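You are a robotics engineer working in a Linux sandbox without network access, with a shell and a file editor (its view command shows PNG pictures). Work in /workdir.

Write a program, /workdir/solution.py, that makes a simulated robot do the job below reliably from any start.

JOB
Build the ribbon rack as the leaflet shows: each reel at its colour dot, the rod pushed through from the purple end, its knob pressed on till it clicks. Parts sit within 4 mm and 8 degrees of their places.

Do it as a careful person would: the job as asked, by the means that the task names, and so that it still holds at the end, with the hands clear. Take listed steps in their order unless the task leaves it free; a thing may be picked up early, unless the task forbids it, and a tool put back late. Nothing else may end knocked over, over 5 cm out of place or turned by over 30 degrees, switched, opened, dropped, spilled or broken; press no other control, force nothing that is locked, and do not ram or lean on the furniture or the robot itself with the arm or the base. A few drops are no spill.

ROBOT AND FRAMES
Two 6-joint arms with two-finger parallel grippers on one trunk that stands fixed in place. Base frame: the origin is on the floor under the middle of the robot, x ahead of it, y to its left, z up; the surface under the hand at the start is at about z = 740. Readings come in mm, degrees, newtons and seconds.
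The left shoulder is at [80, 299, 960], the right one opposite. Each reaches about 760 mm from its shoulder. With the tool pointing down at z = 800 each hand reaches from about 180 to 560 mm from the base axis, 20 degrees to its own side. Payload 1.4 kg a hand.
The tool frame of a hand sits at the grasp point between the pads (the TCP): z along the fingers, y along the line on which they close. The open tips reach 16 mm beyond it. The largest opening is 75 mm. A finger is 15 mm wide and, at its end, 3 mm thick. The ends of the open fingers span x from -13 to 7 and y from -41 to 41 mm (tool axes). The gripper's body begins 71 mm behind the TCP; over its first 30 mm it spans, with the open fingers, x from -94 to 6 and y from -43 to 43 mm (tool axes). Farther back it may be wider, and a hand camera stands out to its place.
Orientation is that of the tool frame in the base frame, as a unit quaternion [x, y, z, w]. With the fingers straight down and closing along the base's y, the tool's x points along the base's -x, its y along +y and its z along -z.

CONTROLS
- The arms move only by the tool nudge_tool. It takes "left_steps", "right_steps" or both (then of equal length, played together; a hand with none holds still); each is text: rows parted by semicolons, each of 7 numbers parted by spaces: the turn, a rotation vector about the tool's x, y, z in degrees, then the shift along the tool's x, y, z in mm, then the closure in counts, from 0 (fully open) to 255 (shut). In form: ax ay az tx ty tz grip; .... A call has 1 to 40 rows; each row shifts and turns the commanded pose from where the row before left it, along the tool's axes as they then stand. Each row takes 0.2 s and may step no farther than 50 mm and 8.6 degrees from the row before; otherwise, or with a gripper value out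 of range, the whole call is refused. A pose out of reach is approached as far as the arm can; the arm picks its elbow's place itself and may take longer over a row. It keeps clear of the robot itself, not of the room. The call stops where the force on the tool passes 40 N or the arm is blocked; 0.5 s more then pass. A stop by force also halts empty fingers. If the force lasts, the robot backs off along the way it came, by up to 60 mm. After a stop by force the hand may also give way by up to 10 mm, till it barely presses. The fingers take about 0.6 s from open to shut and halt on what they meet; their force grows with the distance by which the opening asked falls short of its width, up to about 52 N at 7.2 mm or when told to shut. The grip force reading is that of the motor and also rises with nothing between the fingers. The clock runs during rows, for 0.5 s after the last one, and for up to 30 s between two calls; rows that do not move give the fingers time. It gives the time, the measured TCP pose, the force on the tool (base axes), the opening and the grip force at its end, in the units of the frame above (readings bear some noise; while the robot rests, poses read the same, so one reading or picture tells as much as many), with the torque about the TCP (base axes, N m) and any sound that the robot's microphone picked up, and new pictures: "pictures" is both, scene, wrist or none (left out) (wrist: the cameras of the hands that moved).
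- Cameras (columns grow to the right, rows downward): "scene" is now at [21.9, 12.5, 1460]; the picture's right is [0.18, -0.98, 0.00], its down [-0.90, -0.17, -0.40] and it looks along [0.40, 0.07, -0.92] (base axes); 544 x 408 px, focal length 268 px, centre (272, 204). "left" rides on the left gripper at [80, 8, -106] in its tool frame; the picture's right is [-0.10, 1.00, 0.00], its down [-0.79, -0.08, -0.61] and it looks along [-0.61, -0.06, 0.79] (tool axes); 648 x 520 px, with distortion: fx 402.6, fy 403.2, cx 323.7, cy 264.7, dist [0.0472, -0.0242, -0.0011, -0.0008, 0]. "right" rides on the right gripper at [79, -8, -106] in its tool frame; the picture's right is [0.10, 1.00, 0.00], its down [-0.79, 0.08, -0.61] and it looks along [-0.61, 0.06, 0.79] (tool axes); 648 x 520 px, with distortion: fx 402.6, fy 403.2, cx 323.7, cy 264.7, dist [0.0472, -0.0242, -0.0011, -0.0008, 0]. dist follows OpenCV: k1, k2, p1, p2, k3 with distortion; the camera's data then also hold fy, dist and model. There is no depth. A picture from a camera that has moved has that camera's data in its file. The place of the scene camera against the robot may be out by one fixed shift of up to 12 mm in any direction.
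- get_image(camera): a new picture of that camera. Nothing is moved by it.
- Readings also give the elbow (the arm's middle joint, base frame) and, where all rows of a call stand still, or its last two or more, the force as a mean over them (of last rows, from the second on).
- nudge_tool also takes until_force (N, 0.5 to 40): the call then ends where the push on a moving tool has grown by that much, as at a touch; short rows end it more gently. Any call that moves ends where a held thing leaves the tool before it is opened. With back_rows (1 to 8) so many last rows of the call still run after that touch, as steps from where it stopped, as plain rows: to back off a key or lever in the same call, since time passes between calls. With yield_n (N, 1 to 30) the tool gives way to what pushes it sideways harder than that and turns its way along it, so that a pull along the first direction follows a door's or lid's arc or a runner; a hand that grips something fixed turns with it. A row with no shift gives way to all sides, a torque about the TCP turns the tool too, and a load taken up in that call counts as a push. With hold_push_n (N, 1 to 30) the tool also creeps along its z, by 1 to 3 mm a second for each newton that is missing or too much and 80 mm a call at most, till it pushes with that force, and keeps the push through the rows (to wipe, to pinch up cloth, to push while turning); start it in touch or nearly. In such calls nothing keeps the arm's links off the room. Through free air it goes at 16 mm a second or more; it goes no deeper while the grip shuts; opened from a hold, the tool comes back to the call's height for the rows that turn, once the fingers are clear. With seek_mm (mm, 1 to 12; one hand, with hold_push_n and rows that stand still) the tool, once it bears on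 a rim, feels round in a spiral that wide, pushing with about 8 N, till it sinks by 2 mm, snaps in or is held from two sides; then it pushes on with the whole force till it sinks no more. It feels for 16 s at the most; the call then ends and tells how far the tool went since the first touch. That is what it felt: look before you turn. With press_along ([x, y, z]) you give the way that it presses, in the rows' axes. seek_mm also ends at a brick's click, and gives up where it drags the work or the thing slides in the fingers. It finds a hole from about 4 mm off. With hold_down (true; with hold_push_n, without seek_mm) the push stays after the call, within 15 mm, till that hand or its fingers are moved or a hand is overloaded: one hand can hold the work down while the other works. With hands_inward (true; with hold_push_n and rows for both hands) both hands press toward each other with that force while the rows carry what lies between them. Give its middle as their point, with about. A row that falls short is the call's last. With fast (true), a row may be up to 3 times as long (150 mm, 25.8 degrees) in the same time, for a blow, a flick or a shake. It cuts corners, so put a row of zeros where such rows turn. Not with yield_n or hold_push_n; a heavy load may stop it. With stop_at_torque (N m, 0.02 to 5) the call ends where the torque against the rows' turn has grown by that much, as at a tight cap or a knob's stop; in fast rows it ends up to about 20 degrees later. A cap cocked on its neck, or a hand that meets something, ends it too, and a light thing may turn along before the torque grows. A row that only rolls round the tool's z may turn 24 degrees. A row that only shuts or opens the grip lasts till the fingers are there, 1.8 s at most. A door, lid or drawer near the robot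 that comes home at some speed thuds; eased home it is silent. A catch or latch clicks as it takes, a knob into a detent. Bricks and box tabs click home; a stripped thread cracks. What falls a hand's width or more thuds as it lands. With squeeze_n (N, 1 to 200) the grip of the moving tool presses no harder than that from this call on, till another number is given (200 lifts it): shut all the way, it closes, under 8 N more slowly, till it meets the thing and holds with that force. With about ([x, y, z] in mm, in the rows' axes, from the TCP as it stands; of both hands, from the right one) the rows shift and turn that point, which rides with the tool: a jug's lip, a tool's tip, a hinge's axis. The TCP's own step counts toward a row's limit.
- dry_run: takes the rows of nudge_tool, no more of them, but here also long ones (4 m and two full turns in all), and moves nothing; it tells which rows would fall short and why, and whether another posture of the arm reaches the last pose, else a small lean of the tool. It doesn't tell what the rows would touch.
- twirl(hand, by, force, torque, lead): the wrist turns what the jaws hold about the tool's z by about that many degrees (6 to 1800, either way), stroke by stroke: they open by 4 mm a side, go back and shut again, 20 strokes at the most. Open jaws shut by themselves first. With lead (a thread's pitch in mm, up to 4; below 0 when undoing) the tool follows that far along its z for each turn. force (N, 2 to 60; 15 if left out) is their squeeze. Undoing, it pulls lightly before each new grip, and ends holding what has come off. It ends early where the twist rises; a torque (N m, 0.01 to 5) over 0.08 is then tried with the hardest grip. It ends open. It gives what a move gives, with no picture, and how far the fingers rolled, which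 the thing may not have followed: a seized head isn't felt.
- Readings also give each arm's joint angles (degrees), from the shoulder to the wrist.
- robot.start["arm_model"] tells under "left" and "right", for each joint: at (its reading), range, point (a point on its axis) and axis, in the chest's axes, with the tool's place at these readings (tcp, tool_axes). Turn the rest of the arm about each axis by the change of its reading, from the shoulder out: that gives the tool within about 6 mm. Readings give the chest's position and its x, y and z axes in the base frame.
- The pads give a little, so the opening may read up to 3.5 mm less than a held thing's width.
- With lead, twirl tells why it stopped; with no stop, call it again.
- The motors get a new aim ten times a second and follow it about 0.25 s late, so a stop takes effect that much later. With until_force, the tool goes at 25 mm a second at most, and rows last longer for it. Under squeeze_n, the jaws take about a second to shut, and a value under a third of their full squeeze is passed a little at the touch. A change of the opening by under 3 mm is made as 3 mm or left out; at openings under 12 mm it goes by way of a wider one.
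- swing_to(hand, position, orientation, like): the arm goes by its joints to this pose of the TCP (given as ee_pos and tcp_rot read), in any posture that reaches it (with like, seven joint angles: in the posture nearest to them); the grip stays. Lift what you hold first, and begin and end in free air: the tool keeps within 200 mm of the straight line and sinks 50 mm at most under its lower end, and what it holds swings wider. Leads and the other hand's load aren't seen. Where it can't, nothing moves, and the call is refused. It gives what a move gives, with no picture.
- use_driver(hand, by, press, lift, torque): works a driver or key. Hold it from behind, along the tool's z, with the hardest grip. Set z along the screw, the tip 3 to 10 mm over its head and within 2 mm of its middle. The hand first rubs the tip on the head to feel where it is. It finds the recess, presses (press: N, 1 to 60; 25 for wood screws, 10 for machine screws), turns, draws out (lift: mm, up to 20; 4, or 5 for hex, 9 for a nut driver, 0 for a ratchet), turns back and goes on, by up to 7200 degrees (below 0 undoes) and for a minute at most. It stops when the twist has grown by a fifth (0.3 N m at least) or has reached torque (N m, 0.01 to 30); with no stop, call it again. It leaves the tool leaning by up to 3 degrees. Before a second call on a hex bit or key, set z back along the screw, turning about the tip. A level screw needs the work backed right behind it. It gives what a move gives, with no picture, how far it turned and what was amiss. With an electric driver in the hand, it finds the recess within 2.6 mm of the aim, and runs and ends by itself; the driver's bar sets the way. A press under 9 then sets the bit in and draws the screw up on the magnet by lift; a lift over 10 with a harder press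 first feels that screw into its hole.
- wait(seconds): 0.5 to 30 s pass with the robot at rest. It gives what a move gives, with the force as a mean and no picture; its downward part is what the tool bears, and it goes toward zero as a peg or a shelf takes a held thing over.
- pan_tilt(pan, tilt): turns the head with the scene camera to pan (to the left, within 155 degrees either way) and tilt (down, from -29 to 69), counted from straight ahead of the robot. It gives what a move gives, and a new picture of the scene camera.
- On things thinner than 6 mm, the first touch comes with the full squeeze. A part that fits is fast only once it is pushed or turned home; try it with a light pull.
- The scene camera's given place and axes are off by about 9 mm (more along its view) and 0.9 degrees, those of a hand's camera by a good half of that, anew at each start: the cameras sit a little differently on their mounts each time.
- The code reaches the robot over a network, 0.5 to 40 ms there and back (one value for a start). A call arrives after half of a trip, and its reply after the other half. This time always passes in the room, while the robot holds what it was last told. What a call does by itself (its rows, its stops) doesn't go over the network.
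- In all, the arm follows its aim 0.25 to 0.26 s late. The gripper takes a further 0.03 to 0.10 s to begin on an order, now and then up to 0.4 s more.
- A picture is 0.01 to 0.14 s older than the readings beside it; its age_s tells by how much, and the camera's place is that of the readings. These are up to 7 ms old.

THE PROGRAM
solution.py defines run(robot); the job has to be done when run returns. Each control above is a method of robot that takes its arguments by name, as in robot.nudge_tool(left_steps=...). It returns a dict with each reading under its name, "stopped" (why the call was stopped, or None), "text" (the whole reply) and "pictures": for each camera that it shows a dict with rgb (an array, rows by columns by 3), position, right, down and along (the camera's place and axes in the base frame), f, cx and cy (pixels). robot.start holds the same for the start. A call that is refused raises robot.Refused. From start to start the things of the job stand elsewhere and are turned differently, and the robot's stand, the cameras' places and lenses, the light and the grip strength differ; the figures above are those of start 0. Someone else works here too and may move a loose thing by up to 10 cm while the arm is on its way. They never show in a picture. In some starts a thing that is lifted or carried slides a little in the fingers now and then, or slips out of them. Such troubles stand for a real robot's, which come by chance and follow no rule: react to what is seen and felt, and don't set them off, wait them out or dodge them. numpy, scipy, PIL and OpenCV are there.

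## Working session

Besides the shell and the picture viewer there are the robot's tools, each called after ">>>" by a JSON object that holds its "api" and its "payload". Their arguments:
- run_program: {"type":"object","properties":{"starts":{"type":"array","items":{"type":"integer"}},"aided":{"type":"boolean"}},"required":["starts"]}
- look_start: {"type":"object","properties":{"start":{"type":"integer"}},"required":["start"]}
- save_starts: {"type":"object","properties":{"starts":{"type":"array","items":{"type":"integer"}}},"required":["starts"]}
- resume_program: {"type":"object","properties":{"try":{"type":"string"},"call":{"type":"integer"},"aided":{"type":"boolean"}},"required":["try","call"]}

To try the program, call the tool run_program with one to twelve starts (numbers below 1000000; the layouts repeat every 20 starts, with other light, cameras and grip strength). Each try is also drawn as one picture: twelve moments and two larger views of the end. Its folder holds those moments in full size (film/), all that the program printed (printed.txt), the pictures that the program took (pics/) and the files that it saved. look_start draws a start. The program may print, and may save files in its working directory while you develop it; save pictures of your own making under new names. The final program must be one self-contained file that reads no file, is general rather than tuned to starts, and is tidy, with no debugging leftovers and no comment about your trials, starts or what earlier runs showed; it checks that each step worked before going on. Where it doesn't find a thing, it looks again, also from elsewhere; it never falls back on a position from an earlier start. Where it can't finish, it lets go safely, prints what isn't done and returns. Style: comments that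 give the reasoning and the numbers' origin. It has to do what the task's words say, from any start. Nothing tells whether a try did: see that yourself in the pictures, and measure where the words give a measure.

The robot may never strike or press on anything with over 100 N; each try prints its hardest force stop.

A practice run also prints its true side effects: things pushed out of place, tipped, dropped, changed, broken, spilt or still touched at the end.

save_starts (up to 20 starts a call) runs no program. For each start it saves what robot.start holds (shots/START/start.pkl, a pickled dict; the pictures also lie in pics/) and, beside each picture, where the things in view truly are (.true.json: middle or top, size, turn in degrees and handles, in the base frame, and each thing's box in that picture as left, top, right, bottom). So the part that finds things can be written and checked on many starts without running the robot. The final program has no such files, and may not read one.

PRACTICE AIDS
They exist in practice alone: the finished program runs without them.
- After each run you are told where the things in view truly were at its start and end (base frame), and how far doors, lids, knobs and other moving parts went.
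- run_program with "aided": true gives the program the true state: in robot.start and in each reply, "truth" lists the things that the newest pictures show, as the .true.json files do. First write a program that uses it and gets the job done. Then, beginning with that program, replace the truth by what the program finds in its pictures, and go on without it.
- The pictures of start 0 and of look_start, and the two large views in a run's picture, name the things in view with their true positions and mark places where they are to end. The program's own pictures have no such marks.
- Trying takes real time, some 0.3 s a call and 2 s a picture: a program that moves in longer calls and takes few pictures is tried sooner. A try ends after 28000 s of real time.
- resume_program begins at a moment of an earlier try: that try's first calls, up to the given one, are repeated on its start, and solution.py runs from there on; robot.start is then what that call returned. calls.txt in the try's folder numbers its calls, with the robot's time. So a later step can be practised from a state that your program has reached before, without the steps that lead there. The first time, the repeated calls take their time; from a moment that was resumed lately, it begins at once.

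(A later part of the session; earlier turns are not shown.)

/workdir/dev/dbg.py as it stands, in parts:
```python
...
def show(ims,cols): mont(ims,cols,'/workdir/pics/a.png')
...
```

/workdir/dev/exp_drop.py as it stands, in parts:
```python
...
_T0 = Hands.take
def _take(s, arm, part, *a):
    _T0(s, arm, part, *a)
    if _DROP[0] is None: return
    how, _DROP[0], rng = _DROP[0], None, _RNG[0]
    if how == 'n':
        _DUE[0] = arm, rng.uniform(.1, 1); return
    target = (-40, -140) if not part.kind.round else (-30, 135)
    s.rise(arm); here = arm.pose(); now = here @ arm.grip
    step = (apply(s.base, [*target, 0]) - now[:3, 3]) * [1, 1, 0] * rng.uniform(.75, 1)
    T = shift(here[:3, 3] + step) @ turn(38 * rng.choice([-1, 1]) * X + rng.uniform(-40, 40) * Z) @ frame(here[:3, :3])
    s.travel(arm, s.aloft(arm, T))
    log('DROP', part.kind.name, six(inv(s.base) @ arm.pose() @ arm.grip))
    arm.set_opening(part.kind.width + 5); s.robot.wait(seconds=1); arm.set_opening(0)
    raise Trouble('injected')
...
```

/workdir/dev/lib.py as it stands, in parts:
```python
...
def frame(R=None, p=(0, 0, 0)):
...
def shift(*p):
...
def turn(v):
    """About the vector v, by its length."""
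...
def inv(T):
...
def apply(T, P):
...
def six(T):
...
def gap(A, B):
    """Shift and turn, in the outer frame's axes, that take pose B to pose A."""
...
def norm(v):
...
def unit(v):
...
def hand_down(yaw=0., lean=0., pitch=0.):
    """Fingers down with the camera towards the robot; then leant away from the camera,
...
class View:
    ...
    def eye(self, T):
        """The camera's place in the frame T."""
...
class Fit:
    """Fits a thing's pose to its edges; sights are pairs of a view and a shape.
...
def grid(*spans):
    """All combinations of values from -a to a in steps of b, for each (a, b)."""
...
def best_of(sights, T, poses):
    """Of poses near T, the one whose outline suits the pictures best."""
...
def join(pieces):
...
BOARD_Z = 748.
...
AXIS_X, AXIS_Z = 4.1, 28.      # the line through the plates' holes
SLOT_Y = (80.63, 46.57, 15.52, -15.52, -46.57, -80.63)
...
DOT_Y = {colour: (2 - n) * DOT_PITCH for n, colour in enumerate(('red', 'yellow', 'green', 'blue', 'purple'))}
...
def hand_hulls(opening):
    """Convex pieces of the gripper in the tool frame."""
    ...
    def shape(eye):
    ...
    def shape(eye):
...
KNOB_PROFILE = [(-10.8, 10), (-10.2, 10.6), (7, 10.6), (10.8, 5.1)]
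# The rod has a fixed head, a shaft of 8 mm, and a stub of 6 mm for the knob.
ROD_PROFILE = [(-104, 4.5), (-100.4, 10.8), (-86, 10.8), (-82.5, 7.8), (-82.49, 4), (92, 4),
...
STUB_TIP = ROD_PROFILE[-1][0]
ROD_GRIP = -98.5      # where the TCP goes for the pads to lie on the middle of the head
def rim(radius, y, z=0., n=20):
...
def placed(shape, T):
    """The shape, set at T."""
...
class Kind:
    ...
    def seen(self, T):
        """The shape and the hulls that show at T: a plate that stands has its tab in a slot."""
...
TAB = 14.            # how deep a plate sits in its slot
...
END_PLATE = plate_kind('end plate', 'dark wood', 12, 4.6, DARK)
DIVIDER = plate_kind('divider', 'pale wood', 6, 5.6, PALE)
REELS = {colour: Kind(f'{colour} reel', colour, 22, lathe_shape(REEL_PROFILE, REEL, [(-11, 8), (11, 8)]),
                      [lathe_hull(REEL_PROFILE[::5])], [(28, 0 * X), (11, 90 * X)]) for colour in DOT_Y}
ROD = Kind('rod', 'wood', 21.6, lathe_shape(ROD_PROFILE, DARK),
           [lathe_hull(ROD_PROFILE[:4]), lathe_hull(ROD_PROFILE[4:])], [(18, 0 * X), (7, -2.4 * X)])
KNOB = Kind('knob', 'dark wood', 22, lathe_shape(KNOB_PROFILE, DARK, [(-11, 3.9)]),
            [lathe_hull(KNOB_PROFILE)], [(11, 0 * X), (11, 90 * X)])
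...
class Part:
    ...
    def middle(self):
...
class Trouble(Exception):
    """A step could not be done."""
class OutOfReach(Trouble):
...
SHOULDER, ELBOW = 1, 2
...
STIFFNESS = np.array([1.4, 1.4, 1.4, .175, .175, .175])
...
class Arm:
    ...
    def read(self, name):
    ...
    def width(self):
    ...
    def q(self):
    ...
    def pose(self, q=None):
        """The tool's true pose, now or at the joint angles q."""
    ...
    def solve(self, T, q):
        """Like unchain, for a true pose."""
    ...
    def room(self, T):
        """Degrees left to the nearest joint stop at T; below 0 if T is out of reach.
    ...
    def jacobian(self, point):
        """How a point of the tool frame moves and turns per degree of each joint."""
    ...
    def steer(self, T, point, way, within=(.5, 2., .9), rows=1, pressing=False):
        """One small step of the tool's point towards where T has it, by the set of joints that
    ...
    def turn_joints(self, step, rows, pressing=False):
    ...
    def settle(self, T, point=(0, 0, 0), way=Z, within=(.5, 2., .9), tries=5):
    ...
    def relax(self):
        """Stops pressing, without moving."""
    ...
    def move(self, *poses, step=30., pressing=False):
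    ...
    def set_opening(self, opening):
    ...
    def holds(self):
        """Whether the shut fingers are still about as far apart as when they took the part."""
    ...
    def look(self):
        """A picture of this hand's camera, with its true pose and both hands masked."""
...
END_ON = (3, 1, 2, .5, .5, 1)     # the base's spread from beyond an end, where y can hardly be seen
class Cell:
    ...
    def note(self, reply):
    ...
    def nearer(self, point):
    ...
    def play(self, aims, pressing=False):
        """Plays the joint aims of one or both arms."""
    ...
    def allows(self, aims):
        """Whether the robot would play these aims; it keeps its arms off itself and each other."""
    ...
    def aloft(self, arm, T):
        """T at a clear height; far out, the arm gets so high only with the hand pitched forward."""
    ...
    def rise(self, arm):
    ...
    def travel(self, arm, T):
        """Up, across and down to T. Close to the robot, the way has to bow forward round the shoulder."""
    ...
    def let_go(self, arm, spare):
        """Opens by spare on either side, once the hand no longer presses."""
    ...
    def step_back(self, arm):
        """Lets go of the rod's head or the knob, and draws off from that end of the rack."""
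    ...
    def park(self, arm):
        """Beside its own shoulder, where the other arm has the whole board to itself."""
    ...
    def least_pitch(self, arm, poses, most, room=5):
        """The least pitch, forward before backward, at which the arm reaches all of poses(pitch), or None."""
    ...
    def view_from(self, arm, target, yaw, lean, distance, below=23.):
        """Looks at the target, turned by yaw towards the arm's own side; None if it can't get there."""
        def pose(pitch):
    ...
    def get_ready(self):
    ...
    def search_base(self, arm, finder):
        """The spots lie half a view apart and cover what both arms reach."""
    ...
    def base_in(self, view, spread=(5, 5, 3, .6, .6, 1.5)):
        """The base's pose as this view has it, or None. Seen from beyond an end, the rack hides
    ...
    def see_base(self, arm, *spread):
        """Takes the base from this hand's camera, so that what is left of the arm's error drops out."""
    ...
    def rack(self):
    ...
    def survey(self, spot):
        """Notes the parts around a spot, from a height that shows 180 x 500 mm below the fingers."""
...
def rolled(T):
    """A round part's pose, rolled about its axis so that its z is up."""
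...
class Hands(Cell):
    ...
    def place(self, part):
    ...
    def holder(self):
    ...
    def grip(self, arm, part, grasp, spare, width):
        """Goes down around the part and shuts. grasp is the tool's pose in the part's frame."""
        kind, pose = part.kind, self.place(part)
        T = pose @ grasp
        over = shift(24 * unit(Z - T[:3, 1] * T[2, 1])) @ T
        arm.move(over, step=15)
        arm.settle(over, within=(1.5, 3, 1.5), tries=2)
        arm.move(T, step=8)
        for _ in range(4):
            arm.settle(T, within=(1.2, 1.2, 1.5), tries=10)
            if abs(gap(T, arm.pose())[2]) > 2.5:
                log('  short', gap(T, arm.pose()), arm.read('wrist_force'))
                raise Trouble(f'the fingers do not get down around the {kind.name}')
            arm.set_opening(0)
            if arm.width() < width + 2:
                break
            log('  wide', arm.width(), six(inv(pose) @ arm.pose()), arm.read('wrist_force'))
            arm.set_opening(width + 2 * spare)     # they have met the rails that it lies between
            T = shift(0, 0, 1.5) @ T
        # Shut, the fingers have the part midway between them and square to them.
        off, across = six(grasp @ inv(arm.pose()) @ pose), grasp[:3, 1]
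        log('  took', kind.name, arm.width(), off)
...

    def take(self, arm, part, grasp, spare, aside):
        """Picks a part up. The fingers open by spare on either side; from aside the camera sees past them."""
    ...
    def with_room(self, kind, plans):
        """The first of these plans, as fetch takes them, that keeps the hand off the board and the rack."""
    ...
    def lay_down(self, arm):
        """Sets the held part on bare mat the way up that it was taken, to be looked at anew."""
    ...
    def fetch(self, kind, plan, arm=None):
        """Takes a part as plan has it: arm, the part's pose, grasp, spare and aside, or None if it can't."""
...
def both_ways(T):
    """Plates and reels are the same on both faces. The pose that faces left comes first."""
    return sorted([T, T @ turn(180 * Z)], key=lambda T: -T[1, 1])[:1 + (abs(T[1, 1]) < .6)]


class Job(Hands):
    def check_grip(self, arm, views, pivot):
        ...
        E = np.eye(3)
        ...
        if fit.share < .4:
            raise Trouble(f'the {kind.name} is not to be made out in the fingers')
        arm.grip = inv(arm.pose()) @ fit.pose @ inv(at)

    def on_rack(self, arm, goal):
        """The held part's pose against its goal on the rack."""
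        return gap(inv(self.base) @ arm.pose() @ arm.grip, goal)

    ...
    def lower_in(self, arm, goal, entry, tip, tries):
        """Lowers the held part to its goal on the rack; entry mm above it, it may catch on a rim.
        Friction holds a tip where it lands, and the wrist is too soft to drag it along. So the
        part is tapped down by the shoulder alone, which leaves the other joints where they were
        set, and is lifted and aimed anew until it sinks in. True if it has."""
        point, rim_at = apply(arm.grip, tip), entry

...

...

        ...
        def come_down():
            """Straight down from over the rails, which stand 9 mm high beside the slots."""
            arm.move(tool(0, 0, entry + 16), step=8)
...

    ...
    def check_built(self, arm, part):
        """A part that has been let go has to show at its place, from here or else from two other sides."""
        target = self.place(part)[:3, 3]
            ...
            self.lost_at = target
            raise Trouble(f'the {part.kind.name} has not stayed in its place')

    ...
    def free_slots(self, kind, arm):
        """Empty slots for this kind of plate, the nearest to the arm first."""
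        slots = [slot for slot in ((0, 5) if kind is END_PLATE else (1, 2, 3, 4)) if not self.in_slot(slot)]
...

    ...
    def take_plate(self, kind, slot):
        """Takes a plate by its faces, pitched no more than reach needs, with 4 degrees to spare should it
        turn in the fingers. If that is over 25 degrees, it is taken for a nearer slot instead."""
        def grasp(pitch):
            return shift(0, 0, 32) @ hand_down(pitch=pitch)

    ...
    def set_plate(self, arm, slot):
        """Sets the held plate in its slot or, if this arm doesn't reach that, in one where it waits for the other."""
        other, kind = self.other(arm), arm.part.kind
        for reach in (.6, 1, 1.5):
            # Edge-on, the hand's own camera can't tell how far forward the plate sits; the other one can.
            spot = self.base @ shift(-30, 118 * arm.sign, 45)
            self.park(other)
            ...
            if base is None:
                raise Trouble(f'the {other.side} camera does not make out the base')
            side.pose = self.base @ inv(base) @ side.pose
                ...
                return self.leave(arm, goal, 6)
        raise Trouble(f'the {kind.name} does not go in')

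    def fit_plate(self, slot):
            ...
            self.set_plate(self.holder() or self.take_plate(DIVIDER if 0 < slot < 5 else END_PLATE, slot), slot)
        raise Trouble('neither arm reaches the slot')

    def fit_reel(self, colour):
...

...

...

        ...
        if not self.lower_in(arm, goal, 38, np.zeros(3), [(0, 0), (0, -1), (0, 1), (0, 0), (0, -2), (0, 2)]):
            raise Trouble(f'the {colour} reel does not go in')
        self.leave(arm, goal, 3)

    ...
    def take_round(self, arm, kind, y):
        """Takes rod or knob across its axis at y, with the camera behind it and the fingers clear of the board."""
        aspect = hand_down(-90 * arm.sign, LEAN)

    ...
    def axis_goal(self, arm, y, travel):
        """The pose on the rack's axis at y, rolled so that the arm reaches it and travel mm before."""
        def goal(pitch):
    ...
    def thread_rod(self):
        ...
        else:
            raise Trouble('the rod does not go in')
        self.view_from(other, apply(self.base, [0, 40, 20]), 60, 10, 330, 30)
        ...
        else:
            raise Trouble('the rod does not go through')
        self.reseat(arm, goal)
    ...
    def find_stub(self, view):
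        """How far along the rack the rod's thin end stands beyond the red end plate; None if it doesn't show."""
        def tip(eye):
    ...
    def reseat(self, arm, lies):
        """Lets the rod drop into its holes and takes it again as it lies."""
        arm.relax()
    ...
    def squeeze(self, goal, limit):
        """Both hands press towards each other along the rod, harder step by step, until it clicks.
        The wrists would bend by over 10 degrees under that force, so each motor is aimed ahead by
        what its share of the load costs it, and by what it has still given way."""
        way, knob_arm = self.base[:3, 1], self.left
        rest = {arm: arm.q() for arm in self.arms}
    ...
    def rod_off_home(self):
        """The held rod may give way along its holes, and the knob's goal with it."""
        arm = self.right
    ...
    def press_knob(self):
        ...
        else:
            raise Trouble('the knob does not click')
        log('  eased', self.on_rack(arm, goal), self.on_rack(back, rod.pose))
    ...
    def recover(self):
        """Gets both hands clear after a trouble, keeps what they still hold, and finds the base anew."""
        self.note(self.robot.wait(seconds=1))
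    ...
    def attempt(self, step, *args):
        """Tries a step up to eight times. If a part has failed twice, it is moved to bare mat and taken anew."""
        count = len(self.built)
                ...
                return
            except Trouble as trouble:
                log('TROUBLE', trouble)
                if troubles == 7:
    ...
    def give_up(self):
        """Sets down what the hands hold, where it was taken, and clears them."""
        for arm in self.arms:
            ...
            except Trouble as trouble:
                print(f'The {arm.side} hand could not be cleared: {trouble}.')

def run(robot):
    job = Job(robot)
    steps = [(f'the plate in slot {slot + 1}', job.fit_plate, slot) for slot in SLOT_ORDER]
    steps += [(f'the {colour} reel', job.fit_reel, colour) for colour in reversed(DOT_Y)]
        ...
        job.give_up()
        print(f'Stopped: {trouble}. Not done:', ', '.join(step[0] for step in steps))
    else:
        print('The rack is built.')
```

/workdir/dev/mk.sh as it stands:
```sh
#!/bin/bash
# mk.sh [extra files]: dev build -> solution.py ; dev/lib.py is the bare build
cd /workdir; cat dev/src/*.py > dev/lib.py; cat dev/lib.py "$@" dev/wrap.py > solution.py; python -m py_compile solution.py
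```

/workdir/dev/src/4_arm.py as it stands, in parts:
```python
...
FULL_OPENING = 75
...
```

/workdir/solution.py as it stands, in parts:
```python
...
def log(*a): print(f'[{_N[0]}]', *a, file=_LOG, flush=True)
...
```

```bash
cd /workdir; cat > dev/src/7_job.py <<'EOF'
# ---------------------------------------------------------------- the job

SLOT_ORDER = 0, 5, 1, 2, 3, 4      # the leaflet has the end plates go in before the dividers
LEAN = 35            # for rod and knob: the fingers' sloping edge then stands clear of the end plates
ROD_HOME = -4.2      # the rod's middle along the rack when its head is at the end plate
KNOB_HALF = 11       # half the knob's length


def slot_pose(slot):
    return shift(AXIS_X, SLOT_Y[slot], 0)


def both_ways(T):
    """Plates and reels are the same on both faces. The pose that faces left comes first."""
    return sorted([T, T @ turn(180 * Z)], key=lambda T: -T[1, 1])[:1 + (abs(T[1, 1]) < .6)]


class Job(Hands):
    """The leaflet's steps. Goals are poses in the base's frame."""

    def check_grip(self, arm, views, pivot):
        """Finds the part in the fingers. It can only have slid along them or turned between them;
        beyond 7 mm or 15 degrees it would hardly be held any more."""
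        kind, T = arm.part.kind, arm.pose() @ arm.grip
        sights = [(view, kind.shape) for view in views]
        closing = abs(arm.grip[1, :3]).argmax()
        free = [axis for axis in range(3) if axis != closing]
        spin = 0 if kind.round and closing == 1 else 1
        E = np.eye(3)
        poses = np.array([T @ shift(pivot + a * E[free[0]] + b * E[free[1]]) @ turn(c * E[closing]) @ shift(-pivot)
                          for a, b, c in grid((7, 1), (7, 1), (4, .25) if kind is ROD else (15 * spin, 3))])
        spread = np.full(6, .2)
        spread[free], spread[3 + closing] = 5, 5 if spin else .01
        if kind is ROD:
            spread[[2, 5]] = 2, .7
        if kind in (ROD, KNOB):      # seen from behind, their length tells little
            spread[1] = .7
        at = shift(pivot)
        about = [(view, placed(shape, inv(at))) for view, shape in sights]
        stayed = Fit(about, T @ at, np.minimum(spread, 1.5), (4, 3, 2))
        slid = Fit(about, best_of(sights, T, poses) @ at, spread, (4, 3, 2), T @ at)
        fit = slid if slid.count > 1.1 * stayed.count else stayed
        log('  grip', kind.name, six(inv(T @ at) @ fit.pose), fit.count, round(fit.share, 2), 'SLID' if fit is slid else '', stayed.count)
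        if fit.share < .4:
            raise Trouble(f'the {kind.name} is not to be made out in the fingers')
        arm.grip = inv(arm.pose()) @ fit.pose @ inv(at)

    def on_rack(self, arm, goal):
        """The held part's pose against its goal on the rack."""
        return gap(inv(self.base) @ arm.pose() @ arm.grip, goal)

    def shows(self, view, part):
        """Whether a view has this part at its place on the rack, within the job's 4 mm."""
        base = view and self.base_in(view)
        if base is None:
            return False
        fit = Fit([(view, part.kind.seen(part.pose)[0])], base @ part.pose, (1.5, 2, 2, 1.5, .5, 1.5), (4, 3, 2))
        log('  left', part.kind.name, gap(inv(base) @ fit.pose, part.pose), fit.count, round(fit.share, 2))
        return fit.share > .3 and norm(gap(inv(base) @ fit.pose, part.pose)[:3]) < 4

    def check_built(self, arm, part):
        """A part that has been let go has to show at its place, from here or else from two other sides."""
        target = self.place(part)[:3, 3]
        if not (self.shows(arm.look(), part)
                or any(self.shows(self.view_from(arm, target, yaw, 10, 260), part) for yaw in (0, 50))):
            self.built.remove(part)
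            self.lost_at = target
            raise Trouble(f'the {part.kind.name} has not stayed in its place')

    # -- plates and reels

    def lower_in(self, arm, goal, entry, tip, tries):
        """Lowers the held part to its goal on the rack; entry mm above it, it may catch on a rim.
        Friction holds a tip where it lands, and the wrist is too soft to drag it along. So the
        part is tapped down by the shoulder alone, which leaves the other joints where they were
        set, and is lifted and aimed anew, by each of tries, until it sinks in. True if it has."""
        point, rim_at = apply(arm.grip, tip), entry

        def tool(*p):
            return self.base @ shift(p) @ goal @ inv(arm.grip)

        def height():
            return self.on_rack(arm, goal)[2] - rim_at

        def stroke(mm):
            arm.turn_joints(np.eye(6)[SHOULDER] * mm / sink[2], 3, mm < 0)

        def come_down():
            """Straight down from over the rails, which stand 9 mm high beside the slots."""
            arm.move(tool(0, 0, entry + 16), step=8)
            self.see_base(arm)
            arm.settle(tool(0, 0, entry + 14), point, within=(1.5, 3, 1.5), tries=3)
            arm.move(tool(0, 0, entry + 5), step=4)

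        self.travel(arm, tool(0, 0, entry + 16))
        come_down()
        for dx, dy in tries:
            self.see_base(arm)
            sink = arm.jacobian(point)[:3, SHOULDER]
            way = sink / sink[2]
            arm.settle(shift(4.5 * way) @ tool(dx, dy, rim_at), point, unit(way), (.5, 1.8, (1.3, 1.3, .8)), 12)
            log('  aimed', (dx, dy), self.on_rack(arm, goal)[:3] - [0, 0, rim_at] - way * height(), round(height(), 1), self.on_rack(arm, goal)[3:], arm.read('wrist_force'))
            if height() > 7.5 and arm.read('wrist_force')[2] > 2.5:      # it stands on a rail
                come_down()
                continue
            # Aimed 9 mm below the rim, the soft arm presses with a few newtons.
            stroke(-9 - height())
            if height() > -4 and arm.read('wrist_force')[2] < 3:
                stroke(-12)
            log('  tap', self.on_rack(arm, goal)[:3] - [0, 0, entry], arm.read('wrist_force'))
            if height() > -2:      # it has landed on the rim, which tells how high that is
                rim_at = (rim_at + entry + np.clip(height() + rim_at - entry + 1, -1, 3)) / 2
                stroke(4 - height())
                continue
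            for extra, slack in (6, 3.5), (14, 5.5):      # home, gently and then firmly
                x, y = self.on_rack(arm, goal)[:2]
                arm.move(tool(x / 2, y / 2, -extra), step=4, pressing=True)
                self.see_base(arm)
                log('  home', self.on_rack(arm, goal), arm.read('wrist_force'))
                if self.on_rack(arm, goal)[2] < slack:
                    return True
            arm.move(shift(0, 0, 5 - height()) @ arm.pose(), step=4)
        arm.move(shift(0, 0, 16) @ arm.pose(), step=4)
        return False

    def leave(self, arm, goal, spare):
        """Lets go of a part at its goal; the fingers open by no more than its neighbours allow."""
        part = arm.part
        part.pose = goal
        self.built.append(part)
        self.let_go(arm, spare)
        arm.move(shift(0, 0, 32) @ arm.pose(), step=10)
        arm.set_opening(FULL_OPENING)
        self.check_built(arm, part)

    def in_slot(self, slot):
        return next((part for part in self.built if np.allclose(part.pose, slot_pose(slot))), None)

    def free_slots(self, kind, arm):
        """Empty slots for this kind of plate, the nearest to the arm first."""
        slots = SLOT_ORDER[:2] if kind is END_PLATE else SLOT_ORDER[2:]
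        return [slot for slot in slots if not self.in_slot(slot)][::arm.sign]

    def take_plate(self, kind, slot):
        """Takes a plate by its faces, pitched no more than reach needs, with 4 degrees to spare should it
        turn in the fingers. If that is over 25 degrees, it is taken for a nearer slot instead, and
        waits there for the other hand. Gives the arm that holds it."""
        def grasp(pitch):      # the pads then lie just under the hole
            return shift(0, 0, 32) @ hand_down(pitch=pitch)

        def first_of(source, options):
            for arm, target, most in options:
                pitch = self.least_pitch(arm, lambda pitch: [
                    shift(0, 0, up) @ T for up in (0, 72)       # where it sits, and carried over the others
                    for T in (source @ grasp(pitch), self.base @ slot_pose(target) @ grasp(pitch - 4))], most)
                if pitch is not None:
                    return Plan(arm, source, grasp(pitch), 12, (0, 25, 45))
            return None

        def planner(part):
            arm = self.nearer(part.middle())
            options = [(arm, slot, 25), (arm, self.free_slots(kind, arm)[0], 40)]
            return kind.stands(part.pose) and self.with_room(kind, (first_of(T, options) for T in both_ways(part.pose)))

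        log('PLATE', slot)
        waiting = next(filter(None, map(self.in_slot, SLOT_ORDER[SLOT_ORDER.index(slot):])), None)
        if waiting is None:
            return self.fetch(kind, planner)
        arm = self.nearer((self.base @ slot_pose(slot))[:3, 3])
        plan = first_of(self.place(waiting), [(arm, slot, 40), (self.other(arm), slot, 40)])
        if plan is None:
            raise OutOfReach(arm)
        self.take(waiting, plan)
        return plan.arm

    def check_plate(self, arm):
        """Edge-on, the hand's own camera can't tell how far forward the plate sits; the other one can.
        The plate is held just beyond the base's end, so that both have the base in view as well."""
        other, spot = self.other(arm), self.base @ shift(-30, 118 * arm.sign, 45)
        self.park(other)
        self.travel(arm, spot @ inv(arm.grip))
        side = self.view_from(other, spot[:3, 3], 85, 22, 380, 33)
        own = self.see_base(arm)
        base = side and self.base_in(side)
        if base is None:
            raise Trouble(f'the {other.side} camera does not make out the base')
        side.pose = self.base @ inv(base) @ side.pose
        self.check_grip(arm, [own, side], AXIS_Z * Z)
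        self.park(other)

    def set_plate(self, arm, slot):
        """Sets the held plate in its slot or, if this arm doesn't reach that, in one where it waits for the other."""
        kind = arm.part.kind
        for reach in .6, 1, 1.5:      # a slot has 0.5 mm to spare, so the aims lie about that far apart
            self.check_plate(arm)
            goals = [slot_pose(each) for each in [slot] + self.free_slots(kind, arm)]
            goal = max(goals, key=lambda goal: min(5, *(
                arm.room(self.base @ shift(0, 0, up) @ goal @ inv(arm.grip)) for up in (0, 72))))
            tries = reach * np.array([(0, 0), (0, 0), (-1, 0), (1, 0), (0, .5), (0, -.5)])
            if self.lower_in(arm, goal, TAB, -TAB * Z, tries):
                self.leave(arm, goal, 6)
                return
        raise Trouble(f'the {kind.name} does not go in')

    def fit_plate(self, slot):
        for _ in range(4):
            if self.in_slot(slot):
                return
            self.set_plate(self.holder() or self.take_plate(DIVIDER if 0 < slot < 5 else END_PLATE, slot), slot)
        raise Trouble('neither arm reaches the slot')

    def fit_reel(self, colour):
        """A reel is taken by its faces, with the tips 13 mm over its middle, so that they end above
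        the plates. About its axis the hand may stand at any pitch."""
        kind, grasp = REELS[colour], shift(0, 0, 29) @ hand_down()

        def pitched(arm, T):
            pitch = self.least_pitch(
                arm, lambda pitch: [shift(0, 0, up) @ T @ turn(-pitch * Y) @ grasp for up in (0, 62)], 45)
            return None if pitch is None else T @ turn(-pitch * Y)

        def planner(part):
            arm = self.nearer(part.middle())
            poses = (pitched(arm, rolled(T)) for T in both_ways(part.pose) if abs(T[2, 1]) < .3)
            plans = (Plan(arm, T, grasp, 8, (0, -20 * arm.sign, 45)) for T in poses if T is not None)
            return self.with_room(kind, plans)

        log('REEL', colour)
        arm = self.holder() or self.fetch(kind, planner)
        goal = pitched(arm, self.base @ shift(AXIS_X, DOT_Y[colour], 27))      # its radius
        if goal is None:
            raise OutOfReach(arm)
        goal = inv(self.base) @ goal
        self.travel(arm, self.aloft(arm, self.base @ goal @ grasp))
        self.check_grip(arm, [arm.look()], np.zeros(3))
        # The plates top out at 40 mm, and leave it 1.5 mm on either side.
        if not self.lower_in(arm, goal, 38, np.zeros(3), [(0, 0), (0, -1), (0, 1), (0, 0), (0, -2), (0, 2)]):
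            raise Trouble(f'the {colour} reel does not go in')
        self.leave(arm, goal, 3)

    # -- the rod

    def take_round(self, arm, kind, y):
        """Takes rod or knob across its axis at y, with the camera behind it and the fingers clear of the board."""
        aspect = hand_down(-90 * arm.sign, LEAN)

        def planner(part):
            if part.pose[1, 1] < .5 or abs(part.pose[2, 1]) > .25:      # turned by over 60 degrees, or not level
                return None
            level = rolled(part.pose)
            pitch = self.least_pitch(arm, lambda pitch: [
                shift(0, 0, up) @ level @ turn(-pitch * Y) @ shift(0, y, 8) @ aspect for up in (0, 60)], 45, 2)
            if pitch is None:
                return None
            T = level @ turn(-pitch * Y)
            lowest = apply(T @ shift(0, y, 0) @ aspect, np.vstack(hand_hulls(22)))[:, 2].min()
            axis = apply(T, y * Y)[2]
            depth = 5.3 if axis < BOARD_Z + 14.5 else 9     # on the board, the tips have to stay over its rails
            up = np.clip((axis - depth - lowest) / np.cos(np.radians(pitch)), 8, 14)
            return self.with_room(kind, [Plan(arm, T, shift(0, y, up) @ aspect, 5, (0, 10 * arm.sign, 35))])

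        self.fetch(kind, planner, arm)

    def axis_goal(self, arm, y, travel):
        """The pose on the rack's axis at y, rolled so that the arm reaches it and travel mm before."""
        def goal(pitch):
            return shift(AXIS_X, y, AXIS_Z) @ turn(-pitch * Y)
        pitch = self.least_pitch(arm, lambda pitch: [
            self.base @ shift(0, arm.sign * back, 0) @ goal(pitch) @ inv(arm.grip) for back in (0, travel)], 45, 10)
        if pitch is None:
            raise OutOfReach(arm)
        return goal(pitch)

    def enter_rod(self, arm, goal):
        """Gets the rod's end into the purple end plate, whose hole leaves it 1.6 mm all round."""
        entry = SLOT_Y[5] - END_PLATE.width / 2 - STUB_TIP - ROD_HOME

        def tool(y, x=0, z=0):
            return self.base @ shift(x, entry + y, z) @ goal @ inv(arm.grip)

        self.travel(arm, tool(-30))
        self.check_grip(arm, [arm.look()], -93 * Y)      # it turns about the middle of its head
        arm.way_out = tool(-20)
        point = apply(arm.grip, STUB_TIP * Y)
        for dx, dz in [(0, 0), (0, 0), (0, 1.5), (0, -1.5), (1.5, 0), (-1.5, 0)] * 2:
            for _ in range(2):
                self.see_base(arm, END_ON)
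                arm.settle(tool(-10, dx, dz), point, self.base[:3, 1], (.6, 2, .7), 8)
            log('  aimed', six(inv(self.base @ shift(0, entry, 0) @ goal @ shift(0, STUB_TIP, 0)) @ arm.pose() @ arm.grip @ shift(0, STUB_TIP, 0)))
            for y in 3, 16:
                arm.steer(tool(y, dx, dz), point, self.base[:3, 1], (.6, 2, 1.5), 3, True)
                log('  in', self.on_rack(arm, goal) - [0, entry, 0, 0, 0, 0], arm.read('wrist_force'))
            self.see_base(arm, END_ON)
            if self.on_rack(arm, goal)[1] > entry + 10:
                return
            arm.move(tool(-14), step=5)
        raise Trouble('the rod does not go in')

    def push_rod(self, arm, goal):
        """Pushes the rod on, 15 mm at a time, till the other hand's camera has its end stand out."""
        other = self.other(arm)

        def tool(y):
            return self.base @ shift(aside[0], y, aside[2]) @ goal @ inv(arm.grip)

        def depth():
            return self.on_rack(arm, goal)[1]

        self.view_from(other, apply(self.base, [0, 40, 20]), 60, 10, 330, 30)
        stood, aside, catches = self.base_in(other.look()), Z, 0
        for _ in range(40):
            was = depth()
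            arm.move(tool(min(was + 15, 5)), step=5, pressing=True)
            force = arm.read('wrist_force') @ self.base[:3, :3]
            # About 4 N push the whole rack along. The camera that stands still sees that best.
            view = other.look()
            stands = self.base_in(view)
            if stood is not None and stands is not None:
                self.base = stands @ inv(stood) @ self.base
            stood = stands
            base = self.base_in(arm.look(), END_ON)
            if base is not None and norm(gap(base, self.base)) < 4:     # near the end, the hand hides the base
                self.base = base
            log('  rod', self.on_rack(arm, goal), force, aside)
            # The holes guide the rod, so the hand gives way to them: 2 N stand for about 1 mm.
            aside = np.clip(.8 * aside + .2 * Z + .5 * (force - np.clip(force, -.7, .7)), -3, 3)
            if depth() > -6 and (self.find_stub(view) or 0) > ROD_HOME + STUB_TIP - 3:
                return
            if force[1] < -2.5 or depth() < was + 4:
                # A push bends the leaning wrist down, which jams the rod: draw back, and come again.
                arm.move(tool(depth() - 6), step=3)
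                catches += 1
                if catches % 2 == 0 and depth() > -60:      # from here on, the rod lies level by itself
                    self.reseat(arm, shift(0, depth(), 0) @ goal)
        raise Trouble('the rod does not go through')

    def find_stub(self, view):
        """How far along the rack the rod's thin end stands beyond the red end plate; None if it doesn't show."""
        def tip(eye):
            P, *rest = ROD.shape(eye)
            return tuple(column[P[:, 1] > STUB_TIP - 6] for column in (P, *rest))

        base = self.base_in(view)
        if base is None:
            return None
        home = base @ shift(AXIS_X, ROD_HOME, AXIS_Z - .5)      # it lies on the bottom of its holes
        guess = best_of([(view, tip)], home, np.array([home @ shift(x, y - 3, 0) for x, y in grid((1.5, .5), (6, .5))]))
        fit = Fit([(view, tip)], guess, (1, 4, .3, .01, .01, .01), (2, 2))
        log('  stub', six(inv(home) @ fit.pose), fit.count, fit.share)
        return apply(inv(base) @ fit.pose, STUB_TIP * Y)[1] if fit.share > .6 else None

    def reseat(self, arm, lies):
        """Lets the rod drop into its holes and takes it again as it lies."""
        arm.relax()
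        arm.set_opening(ROD.width + 8)
        arm.set_opening(0)
        arm.grip = inv(arm.pose()) @ self.base @ lies

    def thread_rod(self):
        """The purple end is the right arm's. It keeps hold of the rod, to back it against the knob."""
        arm, other = self.right, self.left
        log('ROD')
        if arm.part is None:
            self.take_round(arm, ROD, ROD_GRIP)
        self.park(other)
        goal = self.axis_goal(arm, ROD_HOME, 215)      # from 30 mm before the first hole
        self.enter_rod(arm, goal)
        self.push_rod(arm, goal)
        self.reseat(arm, goal)
        tip = self.find_stub(other.look()) or ROD_HOME + STUB_TIP
        self.see_base(other)
        arm.way_out, arm.part.pose = None, shift(0, tip - STUB_TIP - ROD_HOME, 0) @ goal
        arm.grip = inv(arm.pose()) @ self.base @ arm.part.pose
        self.built.append(arm.part)

    # -- the knob

    def hold_rod(self, rod):
        """Takes the threaded rod's head again."""
        arm, grasp = self.right, shift(0, ROD_GRIP, 8) @ hand_down(90, LEAN)
        arm.set_opening(ROD.width + 10)
        self.travel(arm, self.place(rod) @ shift(0, -25, 35) @ grasp)
        self.see_base(arm, END_ON)
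        self.grip(arm, rod, grasp, 5, ROD.width)

    def rod_off_home(self):
        """The held rod may give way along its holes, and the knob's goal with it."""
        arm = self.right
        return (inv(self.base) @ arm.pose() @ arm.grip)[1, 3] - ROD_HOME if arm.part else 0

    def squeeze(self, goal, limit):
        """Both hands press towards each other along the rod, harder step by step, until it clicks.
        The wrists would bend by over 10 degrees under that force, so each motor is aimed ahead by
        what its share of the load costs it, and by what it has still given way.
        Gives how far short of home the knob was at 4 N; beyond limit it doesn't press on."""
        way, knob_arm = self.base[:3, 1], self.left
        rest = {arm: arm.q() for arm in self.arms}
        extra = {arm: np.zeros(6) for arm in self.arms}
        short = 0
        for force in range(2, 26, 2):
            aims, gone = {}, {arm: gap(arm.pose(), arm.pose(rest[arm]))[:3] @ way for arm in self.arms}
            for arm in self.arms:
                J = arm.jacobian(arm.grip[:3, 3])
                along = np.linalg.solve(J, np.r_[way, 0, 0, 0])
                held = rest[arm] + along * (gone[arm] - gone[self.other(arm)]) / 2
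                extra[arm] += .5 * (held - arm.q())
                lead = np.degrees(J[:3].T @ way) / 1000 * -arm.sign * force / STIFFNESS
                aim = held + arm.band[:, 0] + lead + extra[arm]
                aims[arm] = [arm.aim + (aim - arm.aim) * s for s in (1 / 3, 2 / 3, 1, 1)]
            if force > 14 and not self.allows(aims):      # so far ahead, the two hands' aims would meet
                break
            self.play(aims, True)
            log('  press', force, round(self.on_rack(knob_arm, goal)[1] - self.rod_off_home(), 1), *[x for a in self.arms for x in (a.read('wrist_force'), gap(a.pose(), a.pose(rest[a])))])
            if self.clicked:
                break
            if force == 4:
                # By now the hands read 5 mm past home if the rod's end has found the hole, and
                # 7 mm short of it if it bears on the rim, where a harder push would skid off.
                short = self.on_rack(knob_arm, goal)[1] - self.rod_off_home()
                if short > limit:
                    break
                knob = knob_arm.pose(rest[knob_arm]) @ knob_arm.grip
                straight = shift(knob[:3, 3]) @ turn(np.degrees(np.cross(knob[:3, 1], way))) @ frame(knob[:3, :3])
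                rest[knob_arm] = knob_arm.solve(straight @ inv(knob_arm.grip), rest[knob_arm])[0]
        # Both ease off together, or one would push the rack away.
        eased = {arm: arm.lead([arm.q()])[0] for arm in self.arms}
        n = int(max(abs(arm.aim - eased[arm]).max() for arm in self.arms) / 1.5) + 1
        self.play({arm: [arm.aim + (eased[arm] - arm.aim) * (i + 1) / n for i in range(n)] for arm in self.arms}, True)
        return short

    def press_knob(self):
        arm, back = self.left, self.right
        log('KNOB')
        rod = next(part for part in self.built if part.kind is ROD)
        if arm.part is None:
            self.take_round(arm, KNOB, 3)
        goal = self.axis_goal(arm, ROD_HOME + STUB_TIP, 45)

        def tool(y, x=0, z=0):
            return self.base @ shift(x, y + self.rod_off_home(), z) @ goal @ inv(arm.grip)

        self.travel(arm, max(tool(45, -75), tool(45, 75), key=arm.room))    # dark wood shows best against the mat
        self.check_grip(arm, [arm.look()], np.zeros(3))
        self.travel(arm, tool(40))
        if back.part is None:
            self.hold_rod(rod)
        self.see_base(arm, END_ON)
        point = apply(arm.grip, -KNOB_HALF * Y)
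        arm.way_out, self.clicked = tool(25), False
        # The hole has 0.9 mm to spare. A touch bends the leaning wrist down, so the aim is 1 mm high,
        # and further tries go round that. A try that gets 5.5 mm deeper than another is in the hole.
        farthest = 0
        for n, (dx, dz) in enumerate([(0, 1), (0, 2.2), (1.4, 1), (0, -.4), (-1.4, 1), (1.4, 2.4), (-1.4, 2.4),
                                      (1.4, -.8), (-1.4, -.8), (0, -2)]):
            arm.move(tool(KNOB_HALF + 8, dx, dz), step=5)
            for _ in range(2):
                self.see_base(arm, END_ON)
                arm.settle(tool(KNOB_HALF + 6, dx, dz), point, self.base[:3, 1], (.5, 2, .9), 8)
            log('  aimed', self.on_rack(arm, goal), self.on_rack(back, rod.pose))
            for y in KNOB_HALF - 2, 3:
                arm.steer(tool(y, dx, dz), point, self.base[:3, 1], (.5, 2, 1.), 2, True)
                log('  touched', self.on_rack(arm, goal), arm.read('wrist_force'), back.read('wrist_force'))
            farthest = max(farthest, self.squeeze(goal, max(1.5 + n / 4, farthest - 5.5)))
            if self.clicked:
                break
            arm.move(shift(8 * self.base[:3, 1]) @ arm.pose(), step=4)
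        else:
            raise Trouble('the knob does not click')
        log('  eased', self.on_rack(arm, goal), self.on_rack(back, rod.pose))
        knob = arm.part
        arm.way_out, knob.pose = None, goal
        self.built.append(knob)
        self.park(back)
        self.step_back(arm)
        self.check_built(arm, knob)
        self.park(arm)

    # -- the whole job

    def recover(self):
        """Gets both hands clear after a trouble, keeps what they still hold, and finds the base anew."""
        self.note(self.robot.wait(seconds=1))
        for arm in self.arms:
            if arm.part is not None and not arm.holds():
                self.lost_at, self.astray, arm.part = arm.pose()[:3, 3], arm.part not in self.built, None
            if arm.way_out is not None:
                way_out, arm.way_out = arm.way_out, None
                arm.move(way_out, step=5)
            if arm.part is None:      # low down there is no room to open wide
                arm.set_opening(arm.width() + 8)
            if arm.part not in self.built:
                self.rise(arm)
            if arm.part is None:
                arm.set_opening(FULL_OPENING)
        busy = self.right.part is not None and self.right.part.kind is not ROD
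        self.base = self.search_base(self.right if busy else self.left, self.base_in)
        carrier = next((arm for arm in self.arms if arm.part is not None and arm.part not in self.built), None)
        if carrier and (self.awkward or self.astray):
            self.awkward = False
            self.lay_down(carrier)
        elif self.astray:
            self.survey(np.r_[self.lost_at[:2], BOARD_Z])

    def attempt(self, step, *args):
        """Tries a step up to eight times. If a part has failed twice, it is moved to bare mat and taken anew."""
        count = len(self.built)
        for troubles in range(8):
            self.awkward = troubles in (2, 5)
            try:
                if troubles:
                    self.recover()
                if len(self.built) == count or step == self.fit_plate:      # a plate may be waiting in another slot
                    step(*args)
                return
            except Trouble as trouble:
                log('TROUBLE', trouble)
                if troubles == 7:
                    raise

    def give_up(self):
        """Sets down what the hands hold, where it was taken, and clears them."""
        for arm in self.arms:
            try:
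                if arm.way_out is not None:
                    arm.move(arm.way_out, step=5)
                if arm.holds() and arm.part not in self.built:
                    self.park(self.other(arm))
                    self.travel(arm, shift(0, 0, 2) @ arm.part.pose @ inv(arm.grip))
                    self.let_go(arm, 5)
                self.park(arm)
            except Trouble as trouble:
                print(f'The {arm.side} hand could not be cleared: {trouble}.')


def run(robot):
    job = Job(robot)
    steps = [(f'the plate in slot {slot + 1}', job.fit_plate, slot) for slot in SLOT_ORDER]
    steps += [(f'the {colour} reel', job.fit_reel, colour) for colour in reversed(DOT_Y)]
    steps += [('the rod', job.thread_rod), ('the knob', job.press_knob)]
    try:
        job.get_ready()
        while steps:
            job.attempt(*steps[0][1:])
            steps.pop(0)
    except Trouble as trouble:
        job.give_up()
        print(f'Stopped: {trouble}. Not done:', ', '.join(step[0] for step in steps))
    else:
        print('The rack is built.')
EOF
cat > dev/final.py <<'EOF'
"""final.py: solution.py without the dev log lines, with some checks"""
import glob,re,ast,builtins,symtable
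src=''.join(open(f).read() for f in sorted(glob.glob('/workdir/dev/src/*.py'),key=lambda f:f.replace('6b','6z')))
out=[l for l in src.split('\n') if not l.lstrip().startswith('log(')]
s='\n'.join(out)
s=s.replace("except Trouble as trouble:\n                if troubles == 7","except Trouble:\n                if troubles == 7")
s=re.sub(r'\n+(# -{60})',r'\n\n\n\1',s).rstrip()+'\n'
open('/workdir/solution.py','w').write(s)
tree=ast.parse(s)
for i,l in enumerate(s.split('\n')):
    if len(l)>120: print('long',i+1,len(l))
names=[n for n in ast.walk(tree) if isinstance(n,ast.Name)]
loads={n.id for n in names if isinstance(n.ctx,ast.Load)}|{n.attr for n in ast.walk(tree) if isinstance(n,ast.Attribute) and isinstance(n.ctx,ast.Load)}
top=symtable.symtable(s,'s','exec'); G={x.get_name() for x in top.get_symbols() if x.is_assigned() or x.is_imported() or x.is_namespace()}
print('unused globals',G-loads-{'run'})
def walk(t):
    for x in t.get_symbols():
        if x.is_global() and x.is_referenced() and x.get_name() not in G and not hasattr(builtins,x.get_name()): print('undefined',x.get_name(),t.get_name())
    for c in t.get_children(): walk(c)
walk(top)
for f in ast.walk(tree):
    if isinstance(f,ast.FunctionDef):
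        if f.name not in loads and not f.name.startswith('__') and f.name!='run': print('unused def',f.name)
        ns=[n for n in ast.walk(f) if isinstance(n,ast.Name)]
        un=({n.id for n in ns if isinstance(n.ctx,ast.Store)}|{a.arg for a in f.args.args})-{n.id for n in ns if isinstance(n.ctx,ast.Load)}-{'_','self'}
        if un: print('unused in',f.name,un)
print('attrs never read',{n.attr for n in ast.walk(tree) if isinstance(n,ast.Attribute) and isinstance(n.ctx,ast.Store)}-loads)
print(len(s.split('\n')),'lines', 'log(' in s.replace('np.log(',''))
EOF
python dev/final.py; ls dev/src; dev/mk.sh; head -c 0 dev/lib.py; grep -n "^# -----" dev/lib.py
```

```text
unused globals set()
attrs never read set()
2320 lines False
1_geo.py
2_vision.py
3_shapes.py
4_arm.py
5_find.py
6_cell.py
6b_hands.py
7_job.py
30:# ---------------------------------------------------------------- geometry
100:# ---------------------------------------------------------------- pictures
320:# ---------------------------------------------------------------- shapes
565:# ---------------------------------------------------------------- arms
896:# ---------------------------------------------------------------- finding things
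1108:# ---------------------------------------------------------------- the work cell
1398:# ---------------------------------------------------------------- taking hold
1801:# ---------------------------------------------------------------- the job
```

```bash
cd /workdir; sed -i 's/^def _take(s, arm, part, \*a):/def _take(s, part, plan):/; s/^    _T0(s, arm, part, \*a)/    _T0(s, part, plan); arm = plan.arm/' dev/exp_drop.py; dev/mk.sh; cp -r dev/src dev/src_ctx9a
```

```text
(no output)
```

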